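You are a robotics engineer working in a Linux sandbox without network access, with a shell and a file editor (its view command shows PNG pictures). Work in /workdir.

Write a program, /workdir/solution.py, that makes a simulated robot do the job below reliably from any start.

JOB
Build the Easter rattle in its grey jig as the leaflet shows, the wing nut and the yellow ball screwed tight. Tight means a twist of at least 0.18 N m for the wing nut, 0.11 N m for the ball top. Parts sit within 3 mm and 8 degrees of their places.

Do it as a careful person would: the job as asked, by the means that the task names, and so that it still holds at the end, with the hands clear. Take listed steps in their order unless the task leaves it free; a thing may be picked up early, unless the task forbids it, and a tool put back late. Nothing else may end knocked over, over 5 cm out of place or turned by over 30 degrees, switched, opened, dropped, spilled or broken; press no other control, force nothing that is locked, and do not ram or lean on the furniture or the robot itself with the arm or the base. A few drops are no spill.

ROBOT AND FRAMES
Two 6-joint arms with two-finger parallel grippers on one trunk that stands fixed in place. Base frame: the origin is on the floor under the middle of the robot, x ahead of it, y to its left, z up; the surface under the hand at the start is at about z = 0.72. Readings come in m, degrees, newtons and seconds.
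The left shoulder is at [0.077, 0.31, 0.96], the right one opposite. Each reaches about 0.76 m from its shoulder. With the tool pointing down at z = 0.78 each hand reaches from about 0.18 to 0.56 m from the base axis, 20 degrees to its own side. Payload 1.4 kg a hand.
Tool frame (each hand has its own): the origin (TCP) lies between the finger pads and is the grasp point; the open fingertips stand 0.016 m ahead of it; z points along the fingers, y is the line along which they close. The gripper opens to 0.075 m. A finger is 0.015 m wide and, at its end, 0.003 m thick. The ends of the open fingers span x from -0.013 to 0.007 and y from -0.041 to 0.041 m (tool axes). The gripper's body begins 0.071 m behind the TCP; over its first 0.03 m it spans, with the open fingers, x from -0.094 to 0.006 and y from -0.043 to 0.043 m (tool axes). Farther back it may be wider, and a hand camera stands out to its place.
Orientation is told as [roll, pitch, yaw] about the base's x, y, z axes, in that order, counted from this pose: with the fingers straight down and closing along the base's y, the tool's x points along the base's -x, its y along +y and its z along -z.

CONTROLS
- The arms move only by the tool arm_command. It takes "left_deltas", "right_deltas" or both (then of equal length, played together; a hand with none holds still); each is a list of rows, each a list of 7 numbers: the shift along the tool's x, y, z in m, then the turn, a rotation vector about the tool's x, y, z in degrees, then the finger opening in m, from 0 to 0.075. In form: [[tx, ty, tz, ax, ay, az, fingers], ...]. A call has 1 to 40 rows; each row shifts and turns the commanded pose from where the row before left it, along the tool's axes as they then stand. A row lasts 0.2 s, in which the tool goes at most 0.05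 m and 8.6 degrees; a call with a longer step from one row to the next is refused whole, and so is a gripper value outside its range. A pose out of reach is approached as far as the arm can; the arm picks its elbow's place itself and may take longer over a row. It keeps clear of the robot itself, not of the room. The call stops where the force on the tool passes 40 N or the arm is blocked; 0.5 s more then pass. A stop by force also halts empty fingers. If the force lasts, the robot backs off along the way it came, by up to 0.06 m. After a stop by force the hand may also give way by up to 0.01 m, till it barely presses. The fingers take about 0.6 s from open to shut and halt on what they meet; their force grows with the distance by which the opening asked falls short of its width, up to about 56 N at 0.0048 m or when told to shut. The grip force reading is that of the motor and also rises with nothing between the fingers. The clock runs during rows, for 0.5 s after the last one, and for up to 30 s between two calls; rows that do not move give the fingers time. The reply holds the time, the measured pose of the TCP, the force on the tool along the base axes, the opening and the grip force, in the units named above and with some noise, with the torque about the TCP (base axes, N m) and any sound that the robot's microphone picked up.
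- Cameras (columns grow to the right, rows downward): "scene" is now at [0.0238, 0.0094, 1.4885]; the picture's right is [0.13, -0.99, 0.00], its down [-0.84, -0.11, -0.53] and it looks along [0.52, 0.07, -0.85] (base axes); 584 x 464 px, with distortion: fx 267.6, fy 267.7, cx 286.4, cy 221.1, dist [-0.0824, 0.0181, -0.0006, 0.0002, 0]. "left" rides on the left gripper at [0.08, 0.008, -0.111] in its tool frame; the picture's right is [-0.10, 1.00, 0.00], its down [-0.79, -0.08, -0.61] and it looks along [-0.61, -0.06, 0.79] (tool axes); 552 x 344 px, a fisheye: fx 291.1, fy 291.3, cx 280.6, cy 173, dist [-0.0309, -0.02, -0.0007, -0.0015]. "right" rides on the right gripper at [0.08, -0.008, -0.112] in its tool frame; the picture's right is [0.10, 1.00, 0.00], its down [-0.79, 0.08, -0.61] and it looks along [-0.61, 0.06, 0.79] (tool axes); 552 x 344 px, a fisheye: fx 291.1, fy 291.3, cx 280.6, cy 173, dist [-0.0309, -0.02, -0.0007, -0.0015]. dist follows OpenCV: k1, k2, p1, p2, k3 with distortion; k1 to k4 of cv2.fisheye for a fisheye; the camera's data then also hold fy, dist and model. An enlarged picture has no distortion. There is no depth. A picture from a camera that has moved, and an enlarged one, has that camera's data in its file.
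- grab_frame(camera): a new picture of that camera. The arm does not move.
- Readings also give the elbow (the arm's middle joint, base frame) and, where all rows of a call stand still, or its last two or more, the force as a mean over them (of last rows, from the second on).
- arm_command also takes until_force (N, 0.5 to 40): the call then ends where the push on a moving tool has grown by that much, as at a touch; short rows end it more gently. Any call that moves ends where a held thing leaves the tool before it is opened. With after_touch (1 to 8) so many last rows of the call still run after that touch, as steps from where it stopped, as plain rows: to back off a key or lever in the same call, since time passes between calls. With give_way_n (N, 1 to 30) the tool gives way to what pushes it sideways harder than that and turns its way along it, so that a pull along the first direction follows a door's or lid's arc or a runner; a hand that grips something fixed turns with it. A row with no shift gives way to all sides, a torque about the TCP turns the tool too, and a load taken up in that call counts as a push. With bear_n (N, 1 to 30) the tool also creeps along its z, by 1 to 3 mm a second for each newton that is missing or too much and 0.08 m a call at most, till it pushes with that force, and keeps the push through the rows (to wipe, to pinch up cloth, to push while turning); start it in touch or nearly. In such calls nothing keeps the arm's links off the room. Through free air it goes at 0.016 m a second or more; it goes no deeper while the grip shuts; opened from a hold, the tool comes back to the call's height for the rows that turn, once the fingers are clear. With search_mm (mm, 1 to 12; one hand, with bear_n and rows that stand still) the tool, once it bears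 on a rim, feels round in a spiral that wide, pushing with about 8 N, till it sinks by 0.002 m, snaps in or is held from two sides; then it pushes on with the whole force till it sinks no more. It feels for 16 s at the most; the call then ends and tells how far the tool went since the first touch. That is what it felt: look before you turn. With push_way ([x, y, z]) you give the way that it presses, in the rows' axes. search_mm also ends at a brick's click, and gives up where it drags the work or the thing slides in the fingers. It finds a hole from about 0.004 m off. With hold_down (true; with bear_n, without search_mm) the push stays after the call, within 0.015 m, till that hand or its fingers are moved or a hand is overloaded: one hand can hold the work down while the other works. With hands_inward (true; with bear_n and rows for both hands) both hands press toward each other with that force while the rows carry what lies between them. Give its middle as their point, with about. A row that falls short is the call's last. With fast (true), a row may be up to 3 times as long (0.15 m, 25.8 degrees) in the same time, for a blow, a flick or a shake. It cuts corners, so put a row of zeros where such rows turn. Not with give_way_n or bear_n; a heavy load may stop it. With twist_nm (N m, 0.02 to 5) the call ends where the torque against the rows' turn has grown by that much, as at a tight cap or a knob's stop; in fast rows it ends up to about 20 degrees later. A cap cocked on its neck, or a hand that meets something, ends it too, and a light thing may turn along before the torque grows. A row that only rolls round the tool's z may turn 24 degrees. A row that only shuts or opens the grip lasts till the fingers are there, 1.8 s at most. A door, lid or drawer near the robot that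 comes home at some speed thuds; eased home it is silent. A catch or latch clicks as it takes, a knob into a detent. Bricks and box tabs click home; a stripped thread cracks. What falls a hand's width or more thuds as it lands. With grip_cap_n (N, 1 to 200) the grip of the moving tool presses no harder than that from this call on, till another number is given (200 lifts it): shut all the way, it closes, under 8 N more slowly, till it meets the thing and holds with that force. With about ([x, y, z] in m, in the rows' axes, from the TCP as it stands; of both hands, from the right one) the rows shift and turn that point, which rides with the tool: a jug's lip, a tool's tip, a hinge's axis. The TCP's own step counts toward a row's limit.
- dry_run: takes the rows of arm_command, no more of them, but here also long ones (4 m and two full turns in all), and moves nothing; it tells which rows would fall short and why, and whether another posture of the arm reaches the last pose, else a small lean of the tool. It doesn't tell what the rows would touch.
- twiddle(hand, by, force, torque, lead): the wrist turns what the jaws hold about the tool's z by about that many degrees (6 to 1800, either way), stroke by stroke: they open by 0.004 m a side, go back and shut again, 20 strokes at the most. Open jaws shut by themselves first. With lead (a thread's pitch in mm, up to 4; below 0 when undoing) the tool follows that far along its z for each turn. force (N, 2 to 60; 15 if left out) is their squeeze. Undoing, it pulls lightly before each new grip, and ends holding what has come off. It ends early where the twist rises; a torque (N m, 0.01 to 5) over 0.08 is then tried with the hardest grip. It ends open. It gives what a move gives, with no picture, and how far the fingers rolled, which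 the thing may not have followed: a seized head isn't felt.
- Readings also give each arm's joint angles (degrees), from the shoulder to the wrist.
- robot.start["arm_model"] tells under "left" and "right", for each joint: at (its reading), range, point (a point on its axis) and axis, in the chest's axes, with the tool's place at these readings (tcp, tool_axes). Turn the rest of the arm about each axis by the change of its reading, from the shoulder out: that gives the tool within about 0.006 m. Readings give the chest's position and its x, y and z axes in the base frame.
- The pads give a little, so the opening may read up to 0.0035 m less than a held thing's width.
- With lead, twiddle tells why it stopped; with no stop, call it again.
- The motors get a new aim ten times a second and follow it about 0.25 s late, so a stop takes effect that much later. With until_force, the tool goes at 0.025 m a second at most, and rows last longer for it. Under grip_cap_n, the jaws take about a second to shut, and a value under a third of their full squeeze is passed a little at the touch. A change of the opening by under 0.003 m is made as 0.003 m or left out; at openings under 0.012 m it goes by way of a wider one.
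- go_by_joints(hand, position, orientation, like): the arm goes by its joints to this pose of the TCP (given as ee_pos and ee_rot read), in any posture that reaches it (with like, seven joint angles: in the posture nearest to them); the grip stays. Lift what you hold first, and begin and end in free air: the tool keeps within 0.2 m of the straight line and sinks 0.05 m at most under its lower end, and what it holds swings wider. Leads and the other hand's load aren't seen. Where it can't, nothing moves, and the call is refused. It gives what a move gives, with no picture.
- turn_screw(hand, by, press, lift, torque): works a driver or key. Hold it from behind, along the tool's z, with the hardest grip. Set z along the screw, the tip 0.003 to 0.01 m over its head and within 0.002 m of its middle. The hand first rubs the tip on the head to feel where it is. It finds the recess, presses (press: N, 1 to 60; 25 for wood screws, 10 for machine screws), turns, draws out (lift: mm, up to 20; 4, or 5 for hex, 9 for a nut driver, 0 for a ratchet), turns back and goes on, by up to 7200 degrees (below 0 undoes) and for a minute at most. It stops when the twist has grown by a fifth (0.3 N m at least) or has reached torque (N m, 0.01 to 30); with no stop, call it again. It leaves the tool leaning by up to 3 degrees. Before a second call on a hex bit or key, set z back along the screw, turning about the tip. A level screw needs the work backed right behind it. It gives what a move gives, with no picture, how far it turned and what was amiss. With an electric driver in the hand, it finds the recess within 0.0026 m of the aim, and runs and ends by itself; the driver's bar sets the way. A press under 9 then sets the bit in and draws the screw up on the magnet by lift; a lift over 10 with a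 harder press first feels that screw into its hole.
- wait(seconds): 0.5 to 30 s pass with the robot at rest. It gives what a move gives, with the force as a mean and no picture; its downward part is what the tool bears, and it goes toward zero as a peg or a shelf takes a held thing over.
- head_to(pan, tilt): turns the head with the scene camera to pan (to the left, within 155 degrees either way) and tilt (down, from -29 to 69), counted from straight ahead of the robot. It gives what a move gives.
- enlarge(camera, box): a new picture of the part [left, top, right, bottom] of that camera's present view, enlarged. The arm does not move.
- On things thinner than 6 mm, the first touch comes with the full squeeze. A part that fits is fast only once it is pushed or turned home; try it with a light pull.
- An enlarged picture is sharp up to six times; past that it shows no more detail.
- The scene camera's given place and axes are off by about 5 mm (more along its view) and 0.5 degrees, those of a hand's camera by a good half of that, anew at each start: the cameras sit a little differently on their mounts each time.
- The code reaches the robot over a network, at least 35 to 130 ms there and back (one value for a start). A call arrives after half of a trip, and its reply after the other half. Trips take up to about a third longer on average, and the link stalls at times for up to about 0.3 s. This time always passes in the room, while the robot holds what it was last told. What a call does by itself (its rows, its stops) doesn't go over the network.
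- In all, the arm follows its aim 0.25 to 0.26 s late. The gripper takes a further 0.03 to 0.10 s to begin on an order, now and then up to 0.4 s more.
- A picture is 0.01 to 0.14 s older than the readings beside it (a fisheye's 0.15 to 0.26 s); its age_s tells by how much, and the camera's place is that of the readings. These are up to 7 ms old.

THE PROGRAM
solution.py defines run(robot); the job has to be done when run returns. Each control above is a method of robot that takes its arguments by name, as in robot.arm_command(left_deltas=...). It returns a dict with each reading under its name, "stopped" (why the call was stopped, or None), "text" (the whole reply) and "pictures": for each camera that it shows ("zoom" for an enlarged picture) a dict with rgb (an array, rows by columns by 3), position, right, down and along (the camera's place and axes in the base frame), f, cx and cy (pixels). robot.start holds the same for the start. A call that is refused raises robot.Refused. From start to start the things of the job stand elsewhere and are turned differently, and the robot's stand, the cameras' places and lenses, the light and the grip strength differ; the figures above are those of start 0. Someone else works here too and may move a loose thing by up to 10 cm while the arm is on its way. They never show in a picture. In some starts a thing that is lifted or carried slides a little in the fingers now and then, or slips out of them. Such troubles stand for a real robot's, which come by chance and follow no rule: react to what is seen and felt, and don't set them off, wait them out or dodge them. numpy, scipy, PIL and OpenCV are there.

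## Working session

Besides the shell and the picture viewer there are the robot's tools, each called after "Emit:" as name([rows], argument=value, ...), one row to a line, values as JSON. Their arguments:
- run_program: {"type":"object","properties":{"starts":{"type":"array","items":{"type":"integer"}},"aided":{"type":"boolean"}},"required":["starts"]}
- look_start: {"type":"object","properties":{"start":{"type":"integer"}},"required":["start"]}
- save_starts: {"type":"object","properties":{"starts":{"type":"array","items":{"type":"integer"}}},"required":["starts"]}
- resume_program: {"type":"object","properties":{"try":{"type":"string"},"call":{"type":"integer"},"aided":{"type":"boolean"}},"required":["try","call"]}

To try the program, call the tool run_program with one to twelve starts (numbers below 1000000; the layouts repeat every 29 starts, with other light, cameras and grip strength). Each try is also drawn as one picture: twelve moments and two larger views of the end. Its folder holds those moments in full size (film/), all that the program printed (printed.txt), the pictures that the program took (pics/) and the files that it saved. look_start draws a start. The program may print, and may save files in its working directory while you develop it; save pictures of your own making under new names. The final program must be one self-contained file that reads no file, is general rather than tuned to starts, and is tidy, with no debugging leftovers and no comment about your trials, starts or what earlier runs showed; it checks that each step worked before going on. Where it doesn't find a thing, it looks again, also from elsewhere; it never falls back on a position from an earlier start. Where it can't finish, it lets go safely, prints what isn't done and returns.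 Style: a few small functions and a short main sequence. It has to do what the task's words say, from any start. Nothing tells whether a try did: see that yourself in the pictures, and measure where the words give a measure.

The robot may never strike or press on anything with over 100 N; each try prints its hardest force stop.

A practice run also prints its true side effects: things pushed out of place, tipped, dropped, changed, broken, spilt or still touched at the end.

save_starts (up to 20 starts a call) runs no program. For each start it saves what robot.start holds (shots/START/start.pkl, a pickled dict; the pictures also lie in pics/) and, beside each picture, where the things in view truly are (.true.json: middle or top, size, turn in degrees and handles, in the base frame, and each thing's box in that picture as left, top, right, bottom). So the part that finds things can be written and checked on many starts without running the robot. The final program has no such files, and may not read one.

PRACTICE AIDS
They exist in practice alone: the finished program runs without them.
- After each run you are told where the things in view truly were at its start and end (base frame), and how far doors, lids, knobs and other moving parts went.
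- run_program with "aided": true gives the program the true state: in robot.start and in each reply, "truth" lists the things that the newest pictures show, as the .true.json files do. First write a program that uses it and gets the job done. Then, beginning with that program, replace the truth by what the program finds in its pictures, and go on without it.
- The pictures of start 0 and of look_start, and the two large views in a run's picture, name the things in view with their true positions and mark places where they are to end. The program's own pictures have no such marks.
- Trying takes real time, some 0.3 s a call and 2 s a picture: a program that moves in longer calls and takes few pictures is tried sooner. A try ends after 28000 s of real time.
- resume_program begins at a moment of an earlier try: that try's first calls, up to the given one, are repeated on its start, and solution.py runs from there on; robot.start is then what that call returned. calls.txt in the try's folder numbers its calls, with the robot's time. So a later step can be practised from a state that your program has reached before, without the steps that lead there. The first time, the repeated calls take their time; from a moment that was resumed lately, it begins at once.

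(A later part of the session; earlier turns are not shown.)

Emit:
run_program(starts=[1431,1461,1493,1526,1557,1591,1622,1652,1665,1684,1718,1759])

```text
start 1431: the program ran to its end; ended at 1519 s after 1425 calls; force stops 0; side effects: none; picture: runs/056_start1431/film.png
truly, at the start (base frame, m): rattle handle middle [0.547, -0.271, 0.789], turned -115.0 degrees; plain cheek middle [0.562, 0.418, 0.755], turned -106.0 degrees; cog wheel middle [0.418, 0.163, 0.732], turned -64.0 degrees; slotted end block middle [0.384, -0.093, 0.733], turned -10.0 degrees; wooden reed middle [0.515, -0.361, 0.753], turned -115.0 degrees; painted cheek middle [0.433, 0.351, 0.738], turned -81.0 degrees; wing nut middle [0.603, 0.117, 0.727], turned -127.0 degrees; ball top middle [0.421, -0.01, 0.734], turned -132.0 degrees; rattle parts block middle [0.503, -0.316, 0.735], turned -115.0 degrees
truly, at the end (base frame, m): rattle handle middle [0.515, 0.07, 0.791], turned -92.0 degrees; plain cheek middle [0.515, -0.008, 0.827], turned -90.0 degrees; cog wheel middle [0.515, 0.07, 0.82], turned 178.0 degrees; slotted end block middle [0.515, -0.079, 0.821], turned -90.0 degrees; wooden reed middle [0.516, -0.012, 0.82], turned -91.0 degrees; painted cheek middle [0.515, -0.008, 0.837], turned -90.0 degrees; wing nut middle [0.515, -0.094, 0.85], turned 82.0 degrees; ball top middle [0.515, 0.07, 0.857], turned -81.0 degrees; rooster body middle [0.437, -0.595, 0.746], turned -90.0 degrees; axle block middle [0.44, -0.74, 0.741], turned -90.0 degrees; cart wheel middle [0.56, -0.52, 0.769], turned -90.0 degrees; cheek rest middle [0.478, 0.358, 0.727], turned -81.0 degrees; cart wheel middle [0.56, -0.585, 0.769], turned -90.0 degrees; rattle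 parts block middle [0.504, -0.316, 0.735], turned -115.0 degrees; linchpin middle [0.56, -0.645, 0.746], turned -90.0 degrees; wheel parts block middle [0.56, -0.635, 0.731], turned -90.0 degrees
The nut is tight at 0.26 N m.
The ball is tight at 0.20 N m.
The rattle is built.
real 2773s cpu 167s

start 1461: the program ran to its end; ended at 1561 s after 1493 calls; force stops 0; side effects: none; picture: runs/056_start1461/film.png
truly, at the start (base frame, m): rattle handle middle [0.497, -0.067, 0.789], turned -81.0 degrees; plain cheek middle [0.616, 0.296, 0.751], turned -179.0 degrees; cog wheel middle [0.362, 0.169, 0.732], turned 96.0 degrees; slotted end block middle [0.44, 0.141, 0.733], turned 163.0 degrees; wooden reed middle [0.522, -0.159, 0.753], turned -81.0 degrees; painted cheek middle [0.397, 0.48, 0.738], turned -75.0 degrees; wing nut middle [0.511, 0.025, 0.727], turned 76.0 degrees; ball top middle [0.39, 0.31, 0.734], turned -95.0 degrees; rattle parts block middle [0.487, -0.13, 0.735], turned -81.0 degrees; cheek rest middle [0.44, 0.492, 0.727], turned -75.0 degrees; rooster body middle [0.487, -0.445, 0.746], turned -90.0 degrees; cart wheel middle [0.61, -0.37, 0.769], turned -90.0 degrees
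truly, at the end (base frame, m): rattle handle middle [0.565, 0.22, 0.791], turned -2.0 degrees; plain cheek middle [0.565, 0.141, 0.827], turned -90.0 degrees; cog wheel middle [0.565, 0.22, 0.82], turned 87.0 degrees; slotted end block middle [0.564, 0.072, 0.821], turned -90.0 degrees; wooden reed middle [0.565, 0.14, 0.82], turned -91.0 degrees; painted cheek middle [0.565, 0.142, 0.837], turned -90.0 degrees; wing nut middle [0.565, 0.055, 0.85], turned 26.0 degrees; ball top middle [0.565, 0.22, 0.857], turned -113.0 degrees; rooster body middle [0.487, -0.445, 0.746], turned -90.0 degrees; axle block middle [0.49, -0.59, 0.741], turned -90.0 degrees; cheek rest middle [0.44, 0.492, 0.727], turned -75.0 degrees; cart wheel middle [0.61, -0.435, 0.769], turned -90.0 degrees; linchpin middle [0.61, -0.495, 0.746], turned -90.0 degrees; linchpin middle [0.61, -0.545, 0.746], turned -90.0 degrees; cart wheel middle [0.61, -0.37, 0.769], turned -90.0 degrees; drawbar grip middle [0.61, -0.595, 0.755], turned -90.0 degrees
The nut is tight at 0.25 N m.
The ball is tight at 0.20 N m.
The rattle is built.
real 2913s cpu 193s

start 1493: the program ran to its end; ended at 1485 s after 1306 calls; force stops 0; side effects: none; picture: runs/056_start1493/film.png
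truly, at the start (base frame, m): rattle handle middle [0.452, -0.165, 0.789], turned -76.0 degrees; plain cheek middle [0.592, 0.289, 0.76], turned -107.0 degrees; cog wheel middle [0.417, 0.309, 0.732], turned -11.0 degrees; slotted end block middle [0.388, 0.054, 0.733], turned -139.0 degrees; wooden reed middle [0.486, -0.255, 0.753], turned -76.0 degrees; painted cheek middle [0.502, 0.382, 0.738], turned -96.0 degrees; wing nut middle [0.426, 0.181, 0.727], turned 21.0 degrees; ball top middle [0.575, -0.154, 0.734], turned 29.0 degrees; rooster body middle [0.437, -0.495, 0.746], turned -90.0 degrees; axle block middle [0.44, -0.64, 0.741], turned -90.0 degrees; cart wheel middle [0.56, -0.42, 0.769], turned -90.0 degrees; cart wheel middle [0.56, -0.485, 0.769], turned -90.0 degrees; rattle parts block middle [0.448, -0.228, 0.735], turned -76.0 degrees; cheek rest middle [0.546, 0.378, 0.727], turned -96.0 degrees; linchpin middle [0.56, -0.545, 0.746], turned -90.0 degrees; wheel parts block middle [0.56, -0.535, 0.731], turned -90.0 degrees
truly, at the end (base frame, m): rattle handle middle [0.515, 0.17, 0.791], turned -92.0 degrees; plain cheek middle [0.515, 0.092, 0.827], turned -90.0 degrees; cog wheel middle [0.515, 0.17, 0.82], turned -93.0 degrees; slotted end block middle [0.515, 0.022, 0.821], turned -90.0 degrees; wooden reed middle [0.515, 0.089, 0.82], turned 90.0 degrees; painted cheek middle [0.515, 0.092, 0.837], turned -90.0 degrees; wing nut middle [0.515, 0.006, 0.85], turned 8.0 degrees; ball top middle [0.515, 0.17, 0.857], turned -23.0 degrees; rooster body middle [0.437, -0.495, 0.746], turned -90.0 degrees; axle block middle [0.44, -0.64, 0.741], turned -90.0 degrees; cart wheel middle [0.56, -0.485, 0.769], turned -90.0 degrees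; cart wheel middle [0.56, -0.42, 0.769], turned -90.0 degrees; linchpin middle [0.56, -0.545, 0.746], turned -90.0 degrees; rattle parts block middle [0.447, -0.228, 0.735], turned -75.0 degrees; linchpin middle [0.56, -0.595, 0.746], turned -90.0 degrees; wheel parts block middle [0.56, -0.535, 0.731], turned -90.0 degrees
The nut is tight at 0.26 N m.
The ball is tight at 0.33 N m.
The rattle is built.
real 2667s cpu 168s

start 1526: the program ran to its end; ended at 1575 s after 1433 calls; force stops 0; side effects: none; picture: runs/056_start1526/film.png
truly, at the start (base frame, m): rattle handle middle [0.47, -0.22, 0.789], turned -90.0 degrees; plain cheek middle [0.565, 0.394, 0.752], turned 99.0 degrees; cog wheel middle [0.583, 0.243, 0.732], turned 85.0 degrees; slotted end block middle [0.445, -0.055, 0.733], turned 94.0 degrees; wooden reed middle [0.48, -0.315, 0.753], turned -90.0 degrees; painted cheek middle [0.42, 0.315, 0.738], turned -90.0 degrees; wing nut middle [0.333, 0.227, 0.727], turned -14.0 degrees; ball top middle [0.339, -0.115, 0.734], turned 165.0 degrees; cheek rest middle [0.465, 0.315, 0.727], turned -90.0 degrees; rattle parts block middle [0.45, -0.28, 0.735], turned -90.0 degrees
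truly, at the end (base frame, m): rattle handle middle [0.515, 0.07, 0.791], turned -92.0 degrees; plain cheek middle [0.515, -0.008, 0.827], turned -90.0 degrees; cog wheel middle [0.515, 0.07, 0.82], turned 87.0 degrees; slotted end block middle [0.515, -0.079, 0.821], turned -90.0 degrees; wooden reed middle [0.515, -0.011, 0.82], turned 90.0 degrees; painted cheek middle [0.515, -0.008, 0.837], turned -90.0 degrees; wing nut middle [0.515, -0.094, 0.85], turned -12.0 degrees; ball top middle [0.515, 0.07, 0.857], turned -139.0 degrees; rooster body middle [0.437, -0.595, 0.746], turned -90.0 degrees; rattle parts block middle [0.449, -0.28, 0.735], turned -90.0 degrees; cart wheel middle [0.56, -0.52, 0.769], turned -90.0 degrees; axle block middle [0.44, -0.74, 0.741], turned -90.0 degrees; cart wheel middle [0.56, -0.585, 0.769], turned -90.0 degrees; cheek rest middle [0.465, 0.315, 0.727], turned -90.0 degrees; linchpin middle [0.56, -0.645, 0.746], turned -90.0 degrees; wheel parts block middle [0.56, -0.635, 0.731], turned -90.0 degrees
The nut is tight at 0.31 N m.
The ball is tight at 0.20 N m.
The rattle is built.
real 3110s cpu 170s

start 1557: the program ran to its end; ended at 1534 s after 1460 calls; force stops 0; side effects: none; picture: runs/056_start1557/film.png
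truly, at the start (base frame, m): rattle handle middle [0.463, 0.029, 0.789], turned -99.0 degrees; plain cheek middle [0.532, 0.569, 0.747], turned -41.0 degrees; cog wheel middle [0.443, 0.157, 0.732], turned 107.0 degrees; slotted end block middle [0.677, 0.284, 0.733], turned 15.0 degrees; wooden reed middle [0.458, -0.066, 0.753], turned -99.0 degrees; painted cheek middle [0.417, 0.461, 0.738], turned -76.0 degrees; wing nut middle [0.468, 0.29, 0.727], turned -81.0 degrees; ball top middle [0.607, -0.141, 0.734], turned 161.0 degrees; rooster body middle [0.487, -0.395, 0.746], turned -90.0 degrees; axle block middle [0.49, -0.54, 0.741], turned -90.0 degrees; cheek rest middle [0.46, 0.472, 0.727], turned -76.0 degrees; cart wheel middle [0.61, -0.385, 0.769], turned -90.0 degrees; linchpin middle [0.61, -0.445, 0.746], turned -90.0 degrees; cart wheel middle [0.61, -0.32, 0.769], turned -90.0 degrees; linchpin middle [0.61, -0.495, 0.746], turned -90.0 degrees; wheel parts block middle [0.61, -0.435, 0.731], turned -90.0 degrees
truly, at the end (base frame, m): rattle handle middle [0.565, 0.27, 0.791], turned -92.0 degrees; plain cheek middle [0.565, 0.192, 0.827], turned -90.0 degrees; cog wheel middle [0.565, 0.27, 0.82], turned 177.0 degrees; slotted end block middle [0.566, 0.122, 0.821], turned -90.0 degrees; wooden reed middle [0.565, 0.189, 0.82], turned -89.0 degrees; painted cheek middle [0.565, 0.192, 0.837], turned -90.0 degrees; wing nut middle [0.566, 0.106, 0.85], turned -128.0 degrees; ball top middle [0.565, 0.27, 0.857], turned -103.0 degrees; rooster body middle [0.487, -0.395, 0.746], turned -90.0 degrees; axle block middle [0.49, -0.54, 0.741], turned -90.0 degrees; cheek rest middle [0.459, 0.471, 0.727], turned -76.0 degrees; linchpin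 middle [0.61, -0.495, 0.746], turned -90.0 degrees; cart wheel middle [0.61, -0.385, 0.769], turned -90.0 degrees; linchpin middle [0.61, -0.445, 0.746], turned -90.0 degrees; drawbar grip middle [0.61, -0.545, 0.755], turned -90.0 degrees; wheel parts block middle [0.61, -0.435, 0.731], turned -90.0 degrees
The nut is tight at 0.25 N m.
The ball is tight at 0.26 N m.
The rattle is built.
real 2803s cpu 186s

start 1591: the program ran to its end; ended at 1723 s after 1537 calls; force stops 0; side effects: none; picture: runs/056_start1591/film.png
truly, at the start (base frame, m): rattle handle middle [0.471, -0.002, 0.789], turned -78.0 degrees; plain cheek middle [0.548, 0.393, 0.753], turned -147.0 degrees; cog wheel middle [0.398, 0.308, 0.732], turned -104.0 degrees; slotted end block middle [0.658, -0.05, 0.733], turned 100.0 degrees; wooden reed middle [0.5, -0.093, 0.753], turned -78.0 degrees; painted cheek middle [0.438, 0.506, 0.738], turned -104.0 degrees; wing nut middle [0.495, 0.261, 0.727], turned 180.0 degrees; ball top middle [0.596, -0.036, 0.734], turned -129.0 degrees; rooster body middle [0.487, -0.445, 0.746], turned -90.0 degrees; axle block middle [0.49, -0.59, 0.741], turned -90.0 degrees; cart wheel middle [0.61, -0.435, 0.769], turned -90.0 degrees; cart wheel middle [0.61, -0.37, 0.769], turned -90.0 degrees; linchpin middle [0.61, -0.495, 0.746], turned -90.0 degrees; wheel parts block middle [0.61, -0.485, 0.731], turned -90.0 degrees; linchpin middle [0.61, -0.545, 0.746], turned -90.0 degrees; drawbar grip middle [0.61, -0.595, 0.755], turned -90.0 degrees
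truly, at the end (base frame, m): rattle handle middle [0.565, 0.22, 0.791], turned -2.0 degrees; plain cheek middle [0.565, 0.141, 0.827], turned -90.0 degrees; cog wheel middle [0.565, 0.22, 0.82], turned -93.0 degrees; slotted end block middle [0.565, 0.071, 0.821], turned -90.0 degrees; wooden reed middle [0.566, 0.138, 0.82], turned -90.0 degrees; painted cheek middle [0.565, 0.142, 0.837], turned -90.0 degrees; wing nut middle [0.566, 0.055, 0.85], turned -86.0 degrees; ball top middle [0.565, 0.22, 0.857], turned -117.0 degrees; rooster body middle [0.487, -0.445, 0.746], turned -90.0 degrees; axle block middle [0.49, -0.59, 0.741], turned -90.0 degrees; cheek rest middle [0.482, 0.495, 0.727], turned -104.0 degrees; cart wheel middle [0.61, -0.435, 0.769], turned -90.0 degrees; linchpin middle [0.61, -0.495, 0.746], turned -90.0 degrees; linchpin middle [0.61, -0.545, 0.746], turned -90.0 degrees
The nut is tight at 0.36 N m.
The ball is tight at 0.23 N m.
The rattle is built.
real 3315s cpu 174s

start 1622: the program ran to its end; ended at 4279 s after 3534 calls; force stops 0; side effects: none; picture: runs/056_start1622/film.png
truly, at the start (base frame, m): rattle handle middle [0.446, -0.161, 0.789], turned -88.0 degrees; plain cheek middle [0.623, 0.227, 0.757], turned -161.0 degrees; cog wheel middle [0.389, 0.229, 0.732], turned 25.0 degrees; slotted end block middle [0.677, -0.008, 0.733], turned 111.0 degrees; wooden reed middle [0.459, -0.255, 0.753], turned -88.0 degrees; painted cheek middle [0.512, 0.314, 0.738], turned -121.0 degrees; wing nut middle [0.504, -0.058, 0.727], turned 71.0 degrees; ball top middle [0.451, 0.088, 0.734], turned 130.0 degrees; rattle parts block middle [0.428, -0.221, 0.735], turned -88.0 degrees; cheek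 rest middle [0.55, 0.29, 0.727], turned -121.0 degrees
truly, at the end (base frame, m): rattle handle middle [0.565, 0.07, 0.791], turned -1.0 degrees; plain cheek middle [0.565, -0.009, 0.827], turned -90.0 degrees; cog wheel middle [0.565, 0.07, 0.821], turned -1.0 degrees; slotted end block middle [0.566, -0.079, 0.821], turned -90.0 degrees; wooden reed middle [0.566, -0.008, 0.82], turned -90.0 degrees; painted cheek middle [0.565, -0.008, 0.837], turned -90.0 degrees; ball top middle [0.565, 0.07, 0.857], turned -140.0 degrees; rooster body middle [0.487, -0.595, 0.746], turned -90.0 degrees; rattle parts block middle [0.427, -0.221, 0.735], turned -88.0 degrees; axle block middle [0.49, -0.74, 0.741], turned -90.0 degrees; cart wheel middle [0.61, -0.52, 0.769], turned -90.0 degrees; cart wheel middle [0.61, -0.585, 0.769], turned -90.0 degrees
The nut is tight at 0.26 N m.
Trouble: the ball does not get tight on its seat
Trouble: the ball does not get tight on its seat
Trouble: the ball does not get tight on its seat
The ball is tight at 0.20 N m.
The rattle is built.
real 9945s cpu 363s

start 1652: the program ran to its end; ended at 1615 s after 1453 calls; force stops 0; side effects: none; picture: runs/056_start1652/film.png
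truly, at the start (base frame, m): rattle handle middle [0.547, -0.093, 0.789], turned -93.0 degrees; plain cheek middle [0.548, 0.483, 0.76], turned 100.0 degrees; cog wheel middle [0.343, 0.277, 0.732], turned 30.0 degrees; slotted end block middle [0.604, 0.245, 0.733], turned 96.0 degrees; wooden reed middle [0.552, -0.188, 0.753], turned -93.0 degrees; painted cheek middle [0.433, 0.408, 0.738], turned -88.0 degrees; wing nut middle [0.425, 0.224, 0.727], turned 33.0 degrees; ball top middle [0.36, -0.041, 0.734], turned 7.0 degrees; cheek rest middle [0.478, 0.409, 0.727], turned -88.0 degrees; rattle parts block middle [0.524, -0.151, 0.735], turned -93.0 degrees
truly, at the end (base frame, m): rattle handle middle [0.515, 0.22, 0.791], turned 178.0 degrees; plain cheek middle [0.515, 0.142, 0.827], turned -90.0 degrees; cog wheel middle [0.515, 0.22, 0.82], turned 87.0 degrees; slotted end block middle [0.515, 0.072, 0.821], turned -90.0 degrees; wooden reed middle [0.515, 0.139, 0.82], turned -90.0 degrees; painted cheek middle [0.515, 0.142, 0.837], turned -90.0 degrees; wing nut middle [0.515, 0.056, 0.85], turned -8.0 degrees; ball top middle [0.515, 0.22, 0.857], turned 108.0 degrees; rooster body middle [0.437, -0.445, 0.746], turned -90.0 degrees; axle block middle [0.44, -0.59, 0.741], turned -90.0 degrees; cheek rest middle [0.478, 0.409, 0.727], turned -88.0 degrees; cart wheel middle [0.56, -0.435, 0.769], turned -90.0 degrees; linchpin middle [0.56, -0.495, 0.746], turned -90.0 degrees; linchpin middle [0.56, -0.545, 0.746], turned -90.0 degrees; drawbar grip middle [0.56, -0.595, 0.755], turned -90.0 degrees; cart wheel middle [0.56, -0.37, 0.769], turned -90.0 degrees
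The nut is tight at 0.26 N m.
The ball is tight at 0.27 N m.
The rattle is built.
real 2859s cpu 180s

start 1665: the program ran to its end; ended at 1548 s after 1464 calls; force stops 0; side effects: none; picture: runs/056_start1665/film.png
truly, at the start (base frame, m): rattle handle middle [0.415, -0.135, 0.789], turned -58.0 degrees; plain cheek middle [0.592, 0.109, 0.752], turned -117.0 degrees; cog wheel middle [0.429, 0.034, 0.732], turned 23.0 degrees; slotted end block middle [0.325, 0.305, 0.733], turned 25.0 degrees; wooden reed middle [0.474, -0.21, 0.753], turned -58.0 degrees; painted cheek middle [0.48, 0.403, 0.738], turned -119.0 degrees; wing nut middle [0.374, 0.158, 0.727], turned 138.0 degrees; ball top middle [0.61, -0.133, 0.734], turned -85.0 degrees; rattle parts block middle [0.43, -0.197, 0.735], turned -58.0 degrees; cheek rest middle [0.519, 0.382, 0.727], turned -119.0 degrees
truly, at the end (base frame, m): rattle handle middle [0.515, 0.12, 0.791], turned -92.0 degrees; plain cheek middle [0.515, 0.041, 0.827], turned -90.0 degrees; cog wheel middle [0.515, 0.12, 0.82], turned -4.0 degrees; slotted end block middle [0.515, -0.029, 0.821], turned -90.0 degrees; wooden reed middle [0.515, 0.038, 0.82], turned 89.0 degrees; painted cheek middle [0.515, 0.042, 0.837], turned -90.0 degrees; wing nut middle [0.515, -0.045, 0.85], turned 8.0 degrees; ball top middle [0.515, 0.12, 0.857], turned -84.0 degrees; rooster body middle [0.437, -0.545, 0.746], turned -90.0 degrees; axle block middle [0.44, -0.69, 0.741], turned -90.0 degrees; cart wheel middle [0.56, -0.47, 0.769], turned -90.0 degrees; cart wheel middle [0.56, -0.535, 0.769], turned -90.0 degrees; linchpin middle [0.56, -0.595, 0.746], turned -90.0 degrees; cheek rest middle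 [0.519, 0.382, 0.727], turned -119.0 degrees; wheel parts block middle [0.56, -0.585, 0.731], turned -90.0 degrees; linchpin middle [0.56, -0.645, 0.746], turned -90.0 degrees
The nut is tight at 0.25 N m.
The ball is tight at 0.19 N m.
The rattle is built.
real 2796s cpu 174s

start 1684: the program ran to its end; ended at 1651 s after 1450 calls; force stops 0; side effects: none; picture: runs/056_start1684/film.png
truly, at the start (base frame, m): rattle handle middle [0.379, -0.185, 0.789], turned -84.0 degrees; plain cheek middle [0.576, 0.224, 0.756], turned -47.0 degrees; cog wheel middle [0.335, 0.093, 0.732], turned 11.0 degrees; slotted end block middle [0.348, -0.05, 0.733], turned 142.0 degrees; wooden reed middle [0.4, -0.278, 0.753], turned -84.0 degrees; painted cheek middle [0.428, 0.202, 0.738], turned -83.0 degrees; wing nut middle [0.333, 0.219, 0.727], turned -117.0 degrees; ball top middle [0.617, -0.058, 0.734], turned 3.0 degrees; rattle parts block middle [0.366, -0.247, 0.735], turned -84.0 degrees; cheek rest middle [0.473, 0.208, 0.727], turned -83.0 degrees
truly, at the end (base frame, m): rattle handle middle [0.515, 0.07, 0.791], turned -92.0 degrees; plain cheek middle [0.515, -0.008, 0.827], turned -90.0 degrees; cog wheel middle [0.515, 0.07, 0.82], turned 88.0 degrees; slotted end block middle [0.516, -0.078, 0.821], turned -90.0 degrees; wooden reed middle [0.516, -0.011, 0.82], turned 90.0 degrees; painted cheek middle [0.515, -0.008, 0.837], turned -90.0 degrees; wing nut middle [0.516, -0.094, 0.85], turned -175.0 degrees; ball top middle [0.515, 0.07, 0.857], turned -44.0 degrees; rooster body middle [0.437, -0.595, 0.746], turned -90.0 degrees; rattle parts block middle [0.366, -0.246, 0.735], turned -84.0 degrees; axle block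 middle [0.44, -0.74, 0.741], turned -90.0 degrees; cart wheel middle [0.56, -0.52, 0.769], turned -90.0 degrees; cart wheel middle [0.56, -0.585, 0.769], turned -90.0 degrees; linchpin middle [0.56, -0.645, 0.746], turned -90.0 degrees; wheel parts block middle [0.56, -0.635, 0.731], turned -90.0 degrees
The nut is tight at 0.25 N m.
The ball is tight at 0.28 N m.
The rattle is built.
real 3056s cpu 176s

start 1718: the program ran to its end; ended at 1685 s after 1491 calls; force stops 0; side effects: none; picture: runs/056_start1718/film.png
truly, at the start (base frame, m): rattle handle middle [0.405, -0.107, 0.789], turned -97.0 degrees; plain cheek middle [0.54, 0.39, 0.756], turned 27.0 degrees; cog wheel middle [0.379, -0.002, 0.732], turned 46.0 degrees; slotted end block middle [0.483, 0.271, 0.733], turned 2.0 degrees; wooden reed middle [0.402, -0.202, 0.753], turned -97.0 degrees; painted cheek middle [0.387, 0.42, 0.738], turned -99.0 degrees; wing nut middle [0.338, 0.211, 0.727], turned 41.0 degrees; ball top middle [0.586, -0.09, 0.734], turned 65.0 degrees; rattle parts block middle [0.377, -0.164, 0.735], turned -97.0 degrees; cheek rest middle [0.431, 0.413, 0.727], turned -99.0 degrees
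truly, at the end (base frame, m): rattle handle middle [0.515, 0.12, 0.791], turned -92.0 degrees; plain cheek middle [0.515, 0.042, 0.827], turned -90.0 degrees; cog wheel middle [0.515, 0.12, 0.82], turned 87.0 degrees; slotted end block middle [0.515, -0.028, 0.821], turned -90.0 degrees; wooden reed middle [0.514, 0.04, 0.82], turned -89.0 degrees; painted cheek middle [0.515, 0.042, 0.837], turned -90.0 degrees; wing nut middle [0.515, -0.044, 0.85], turned -9.0 degrees; ball top middle [0.515, 0.12, 0.857], turned 65.0 degrees; rooster body middle [0.437, -0.545, 0.746], turned -90.0 degrees; cheek rest middle [0.434, 0.411, 0.727], turned -100.0 degrees; axle block middle [0.44, -0.69, 0.741], turned -90.0 degrees; cart wheel middle [0.56, -0.47, 0.769], turned -90.0 degrees; cart wheel middle [0.56, -0.535, 0.769], turned -90.0 degrees; linchpin middle [0.56, -0.595, 0.746], turned -90.0 degrees; wheel parts block middle [0.56, -0.585, 0.731], turned -90.0 degrees; linchpin middle [0.56, -0.645, 0.746], turned -90.0 degrees
The nut is tight at 0.32 N m.
The ball is tight at 0.24 N m.
The rattle is built.
real 2907s cpu 182s

start 1759: the program ran to its end; ended at 1698 s after 1577 calls; force stops 0; side effects: none; picture: runs/056_start1759/film.png
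truly, at the start (base frame, m): rattle handle middle [0.418, -0.256, 0.789], turned -84.0 degrees; plain cheek middle [0.552, 0.286, 0.759], turned 96.0 degrees; cog wheel middle [0.317, -0.145, 0.732], turned -164.0 degrees; slotted end block middle [0.422, 0.169, 0.733], turned 117.0 degrees; wooden reed middle [0.438, -0.349, 0.753], turned -84.0 degrees; painted cheek middle [0.455, 0.363, 0.738], turned -89.0 degrees; wing nut middle [0.463, -0.142, 0.727], turned -120.0 degrees; ball top middle [0.324, 0.261, 0.734], turned -68.0 degrees; rattle parts block middle [0.404, -0.318, 0.735], turned -84.0 degrees; cart wheel middle [0.56, -0.52, 0.769], turned -90.0 degrees; rooster body middle [0.437, -0.595, 0.746], turned -90.0 degrees
truly, at the end (base frame, m): rattle handle middle [0.515, 0.07, 0.791], turned -92.0 degrees; plain cheek middle [0.515, -0.008, 0.827], turned -90.0 degrees; cog wheel middle [0.515, 0.07, 0.82], turned -93.0 degrees; slotted end block middle [0.515, -0.079, 0.821], turned -90.0 degrees; wooden reed middle [0.515, -0.011, 0.82], turned 90.0 degrees; painted cheek middle [0.515, -0.008, 0.837], turned -90.0 degrees; ball top middle [0.515, 0.07, 0.857], turned -54.0 degrees; rooster body middle [0.437, -0.595, 0.746], turned -90.0 degrees; rattle parts block middle [0.404, -0.318, 0.735], turned -84.0 degrees; axle block middle [0.44, -0.74, 0.741], turned -90.0 degrees; cart wheel middle [0.56, -0.52, 0.769], turned -90.0 degrees; cart wheel middle [0.56, -0.585, 0.769], turned -90.0 degrees; cheek rest middle [0.5, 0.364, 0.727], turned -89.0 degrees; linchpin middle [0.56, -0.645, 0.746], turned -90.0 degrees; wheel parts block middle [0.56, -0.635, 0.731], turned -90.0 degrees; linchpin middle [0.56, -0.695, 0.746], turned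 -90.0 degrees
The nut is tight at 0.32 N m.
The ball is tight at 0.24 N m.
The rattle is built.
real 3430s cpu 173s
```

```bash
cd /workdir; L=runs/056_start1622/log.txt; grep -nE "==" $L | tail -24 | cut -c1-120; n=$(grep -n "== screw ball" $L | head -1 | cut -d: -f1); sed -n "$n,\$p" $L | grep inspect | awk '{printf "%s/%s ",$5,$6}'; echo; sed -n "$((n+300)),$((n+345))p" $L | cut -c1-210
```

```text
1073:[855 1062s] == set_down right
1089:[870 1083s] == scout nut 
1100:[879 1106s] == plan nut True
1101:[879 1106s] == pick right nut 113
1122:[899 1143s] == thread_on right 
1180:[944 1190s] == screw nut
1779:[1445 1778s] == plan ball True
1780:[1445 1778s] == pick left ball 1553
1801:[1464 1810s] == thread_on left 
1842:[1496 1838s] == screw ball
2663:[2195 2673s] == TROUBLE the ball does not get tight on its seat
2665:[2195 2673s] == recover
2666:[2195 2673s] == survey
2671:[2206 2682s] == screw ball
3424:[2837 3449s] == TROUBLE the ball does not get tight on its seat
3426:[2837 3449s] == recover
3427:[2837 3449s] == survey
3432:[2848 3458s] == screw ball
4179:[3473 4216s] == TROUBLE the ball does not get tight on its seat
4181:[3473 4216s] == recover
4182:[3473 4216s] == survey
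4187:[3484 4224s] == screw ball
4236:[3521 4267s] == recover
4237:[3521 4267s] == survey
3.2/0.4 3.1/0.3 2.8/0.2 2.5/0.9 2.3/1.0 1.9/1.1 1.7/1.0 1.4/0.9 1.2/0.7 0.9/0.9 0.2/0.8 0.3/1.0 0.4/0.9 0.9/1.0 0.7/1.1 0.8/0.8 0.7/0.9 0.6/0.8 0.9/0.7 0.7/0.8 0.6/0.8 0.6/0.7 0.7/0.6 0.7/0.6 0.7/0.5 0.8/0.7 0.8/0.4 0.6/0.7 0.7/0.6 0.7/0.5 0.8/0.5 0.6/0.7 0.7/0.5 0.7/0.6 0.8/0.5 0.6/0.9 0.8/0.3 0.7/0.5 0.7/0.5 0.7/0.6 0.7/0.6 0.6/0.6 0.5/0.6 0.7/0.2 0.7/0.5 0.7/0.5 0.6/0.6 0.7/0.5 0.7/0.5 0.7/0.4 0.7/0.4 0.6/0.5 0.6/0.4 0.6/0.5 0.6/0.4 0.6/0.5 0.6/0.5 0.7/0.2 0.7/0.3 0.7/0.2 0.7/0.3 1.4/0.2 1.3/0.3 1.3/0.6 1.0/0.5 0.8/0.9 0.8/0.8 0.8/0.6 0.8/0.7 0.9/0.5 0.9/0.6 0.8/0.6 0.7/0.7 0.7/0.4 0.7/0.6 0.8/0.5 0.8/0.5 0.8/0.3 0.7/0.3 0.8/0.3 0.8/0.3 0.8/0.3 0.8/0.4 0.8/0.2 0.9/0.2 0.8/0.3 0.8/0.3 0.8/0.3 0.7/0.4 0.7/0.3 0.8/0.4 0.7/0.3 0.7/0.2 0.7/0.2 0.8/0.3 0.7/0.4 0.7/0.3 0.8/0.1 0.8/0.1 0.8/0.2 0.9/0.6 0.8/0.3 0.8/0.2 0.8/0.4 0.7/0.5 0.8/0.4 0.8/0.4 0.8/0.4 0.7/0.4 0.7/0.2 0.8/0.2 0.8/0.2 0.8/0.2 0.7/0.1 0.7/0.2 0.7/0.1 0.7/0.2 0.7/0.1 0.7/0.0 0.8/0.4 0.8/0.2 0.8/0.4 0.8/0.6 0.8/0.5 0.4/0.3 0.2/0.3 0.4/0.4 0.4/0.5 0.3/0.5 0.4/0.3 0.3/0.3 0.3/0.2 0.3/0.2 0.2/0.3 0.4/0.3 0.4/0.1 0.4/0.1 0.4/0.2 0.4/0.3 0.2/0.3 0.3/0.1 0.4/0.3 0.3/0.1 0.5/0.5 0.3/0.3 0.3/0.2 0.2/0.3 0.3/0.2 0.4/0.4 0.2/0.1 0.3/0.1 0.4/0.1 0.4/0.0 0.4/0.0 0.3/0.1 0.4/0.3 0.3/0.2 0.2/0.7 0.1/0.4 0.3/0.2 0.3/0.2 0.2/0.2 0.3/0.1 0.3/0.2 0.3/0.3 0.2/0.1 0.3/0.0 0.3/0.4 0.3/0.7 0.3/0.7 0.3/0.6 0.4/0.6 0.3/0.4 0.3/0.3 0.3/0.2 0.3/0.0 0.3/0.1 0.3/0.2 0.2/0.1 0.2/0.2 0.3/0.4 0.2/0.3 0.3/0.2 1.0/0.5 0.7/0.2 
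[1761 2148s]    l 0 at [524.1  69.  851.5] lead [37.1 -1.7 17.3 -2.9 -8.7  2.6] F [-4.4 -0.2  0.7] M [  3.   7. -15.] w50.4 g0   
[1762 2151s]    l 13 at [522.5  70.1 848.2] lead [31.   4.6 13.8 -2.1 -7.1  2.8] F [-3.2 -2.4  1.9] M [ -9.   0. -11.] w50.4 g0   
[1763 2151s]   look f1268 cog 0.74 1.7/0.4; painted 0.85 0.8/0.5; ball 0.88 1.1/3.1
[1764 2151s]   lookH f1443 jig 0.74 0.1/0.0; painted 0.85 0.2/0.1
[1764 2151s] inspect ball 0.9 0.7 [-0.6  0.4 -0.7 -0.7 -0.3  0. ] 
[1764 2151s] CHECKPOINT 1764 stroke
[1765 2153s]    l 2 at [522.8  68.9 847.7] lead [31.1  5.5 14.5 -1.8 -6.6  3.1] F [-6.8  1.8  0.8] M [ -1.  -1. -17.] w50.4 g0   
[1766 2154s]    l 1 at [524.1  69.6 848.4] lead [36.9  8.7 20.5 -1.6 -7.9  3.5] F [-4.7 -2.3  0.7] M [ -3.  -1. -16.] w50.4 g0   
[1767 2155s]    l 1 at [524.2  70.1 848.1] lead [36.8 11.4 20.8 -1.2 -8.1  3.8] F [-4.8 -3.   0.8] M [ -4.   1. -15.] w50.4 g0   
[1768 2156s]    l 1 at [524.2  70.1 848.1] lead [36.8 11.4 20.8 -1.2 -8.1  3.8] F [-4.9 -2.9  0.4] M [-11.  -1. -15.] w50.4 g0   
[1769 2157s]    l 1 at [524.5  70.2 848.2] lead [36.6 11.3 20.7 -1.2 -8.1  3.8] F [-4.  -2.1  1.5] M [-10.  -4. -16.] w50.4 g0   
[1770 2159s]    l 0 at [526.6  74.9 848.3] lead [34.4  6.7 20.6 -0.6 -8.   3.1] F [-3.6 -2.3  1.1] M [-9. -2. -8.] w0.0 g40   
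[1771 2160s]    l 0 at [524.2  78.3 849.7] lead [37.   3.3 19.1 -1.7 -8.6  2.9] F [-4.2 -0.2  0.7] M [-14.  -2. -14.] w50.4 g0   
[1772 2163s]    l 13 at [522.8  76.1 848.2] lead [30.8 -1.3 13.8 -2.2 -7.2  2.6] F [-2.7 -1.1  2.3] M [  1.   0. -19.] w50.4 g0   
[1773 2163s]   look f1265 cog 0.77 0.6/0.2; painted 0.86 1.0/0.3; ball 0.90 1.1/14.7
[1774 2163s]   lookH f1443 jig 0.74 0.1/0.0; painted 0.80 0.6/0.2
[1774 2163s] inspect ball 0.7 0.8 [-0.7 -0.3 -0.6  0.2 -0.2 -0. ] 
[1774 2163s] CHECKPOINT 1774 stroke
[1775 2166s]    l 2 at [522.7  75.6 847.9] lead [31.5 -0.4 14.1 -2.1 -7.1  2.6] F [-8.8  1.4  0.8] M [  2.  -1. -13.] w50.4 g0   
[1776 2166s]    l 1 at [524.   75.6 849.1] lead [37.2 -0.8 19.6 -2.7 -8.4  2.9] F [-8.9  1.4 -0.2] M [  2.   4. -14.] w50.4 g0   
[1777 2168s]    l 1 at [524.1  75.5 849.2] lead [37.1 -1.1 19.5 -2.7 -8.4  3. ] F [-9.5  1.7  0.3] M [ -3.   2. -12.] w50.4 g0   
[1778 2168s]    l 1 at [524.1  75.5 849.3] lead [37.1 -1.4 19.4 -2.7 -8.4  3. ] F [-9.3  1.6  0.5] M [  1.  -1. -14.] w50.4 g0   
[1779 2170s]    l 1 at [524.2  75.4 849.4] lead [37.1 -1.7 19.3 -2.8 -8.6  3. ] F [-8.2  1.9  0.3] M [  3.   3. -17.] w50.4 g0   
[1780 2171s]    l 0 at [527.   73.6 849.2] lead [34.3  0.  19.6 -2.4 -8.1  2.5] F [-5.2  0.5  0.6] M [ 4.  5. -7.] w0.0 g40   
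[1781 2172s]    l 0 at [524.2  73.  849.2] lead [37.1  0.7 19.5 -2.4 -8.5  2.9] F [-3.6 -1.3  1.1] M [ -3.   2. -10.] w49.7 g0   
[1782 2175s]    l 13 at [523.2  72.6 848. ] lead [30.4  2.3 14.  -1.7 -7.   3. ] F [-2.8 -1.2  1.8] M [ -3.  -1. -19.] w49.7 g0   
[1783 2175s]   look f1272 cog 0.79 0.2/0.1; painted 0.87 0.2/0.2; ball 0.91 1.1/12.1
[1784 2175s]   lookH f1443 jig 0.74 0.1/0.0; painted 0.84 0.4/0.2
[1784 2175s] inspect ball 0.6 0.8 [-0.8 -0.2 -0.6 -0.2 -0.2  0. ] 
[1784 2175s] CHECKPOINT 1784 stroke
[1785 2178s]    l 2 at [523.2  72.6 847.9] lead [31.1  2.6 14.  -1.8 -7.2  3. ] F [-7.   0.9  0.7] M [ -6.  -6. -18.] w49.7 g0   
[1786 2179s]    l 1 at [524.3  72.7 848.6] lead [37.   4.4 20.  -1.9 -8.4  3.4] F [-2.6 -2.5  1.3] M [  1.  -2. -10.] w49.7 g0   
[1787 2180s]    l 1 at [524.2  72.8 848.5] lead [37.   5.9 20.2 -1.8 -8.4  3.5] F [-3.5 -2.2  1.1] M [  3.   2. -12.] w49.7 g0   
[1788 2181s]    l 1 at [524.1  73.  848.5] lead [37.2  7.2 20.1 -1.8 -8.5  3.5] F [-2.8 -4.3  0.4] M [  6.   7. -17.] w49.7 g0   
[1789 2182s]    l 1 at [524.3  73.1 848.4] lead [37.   8.6 20.3 -1.6 -8.4  3.7] F [-2.6 -3.   1.7] M [ -5.   1. -17.] w49.7 g0   
[1790 2183s]    l 0 at [527.   78.1 850.4] lead [34.3  3.7 18.4 -1.7 -8.   2.8] F [-5.9 -0.7  0.7] M [-1.  2. -6.] w0.0 g39   
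[1791 2184s]    l 0 at [524.1  80.2 849.3] lead [37.2  1.6 19.4 -2.  -8.6  3. ] F [-6.5  0.4  1.7] M [ -3.   3. -14.] w49.7 g0   
[1792 2188s]    l 13 at [522.9  76.3 847.9] lead [30.9 -1.4 13.9 -2.  -7.5  2.8] F [-2.2 -1.3  2.1] M [ -1.   5. -14.] w49.7 g0   
[1793 2188s]   look f1265 cog 0.81 0.5/0.2; painted 0.86 0.7/0.2; ball 0.90 1.1/42.4
[1794 2188s]   lookH f1443 jig 0.75 0.1/0.0; painted 0.85 0.3/0.2
[1794 2188s] inspect ball 0.6 0.7 [-0.7 -0.3 -0.6  0.  -0.1  0. ] 
[1794 2188s] CHECKPOINT 1794 stroke
[1795 2190s]    l 2 at [522.9  76.7 847.8] lead [31.5 -1.3 14.  -2.2 -7.4  2.7] F [-5.8  0.9  2.9] M [ -6.  -4. -13.] w49.7 g0   
[1796 2191s]    l 1 at [523.6  76.5 848.9] lead [37.7 -2.1 19.9 -2.9 -8.6  2.9] F [-8.   1.2  0.2] M [  0.   1. -15.] w49.7 g0   
[1797 2192s]    l 1 at [523.7  76.4 849.1] lead [37.6 -2.9 19.6 -3.  -8.7  2.8] F [-9.   1.9 -0.1] M [  2.  -1. -13.] w49.7 g0   
[1798 2193s]    l 1 at [523.9  76.3 849.5] lead [37.5 -3.7 19.1 -3.  -8.9  2.9] F [-6.9  1.3 -0.3] M [ -1.   8. -11.] w49.7 g0   
```

```bash
cd /workdir; ls runs/056_start1622/film; python - <<'E'
import cv2,numpy as np
ims=[cv2.imread(f'runs/056_start{s}/film.png') for s in (1622,1759)]
print([i.shape for i in ims])
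cv2.imwrite('/tmp/m.png',np.vstack([i[int(i.shape[0]*.58):] for i in ims]))
E
```

```text
00_0s.png
01_104s.png
02_206s.png
03_399s.png
04_765s.png
05_1054s.png
06_1595s.png
07_2176s.png
08_2816s.png
09_3288s.png
10_3842s.png
11_4279s.png
[(1000, 1280, 3), (1000, 1280, 3)]
```

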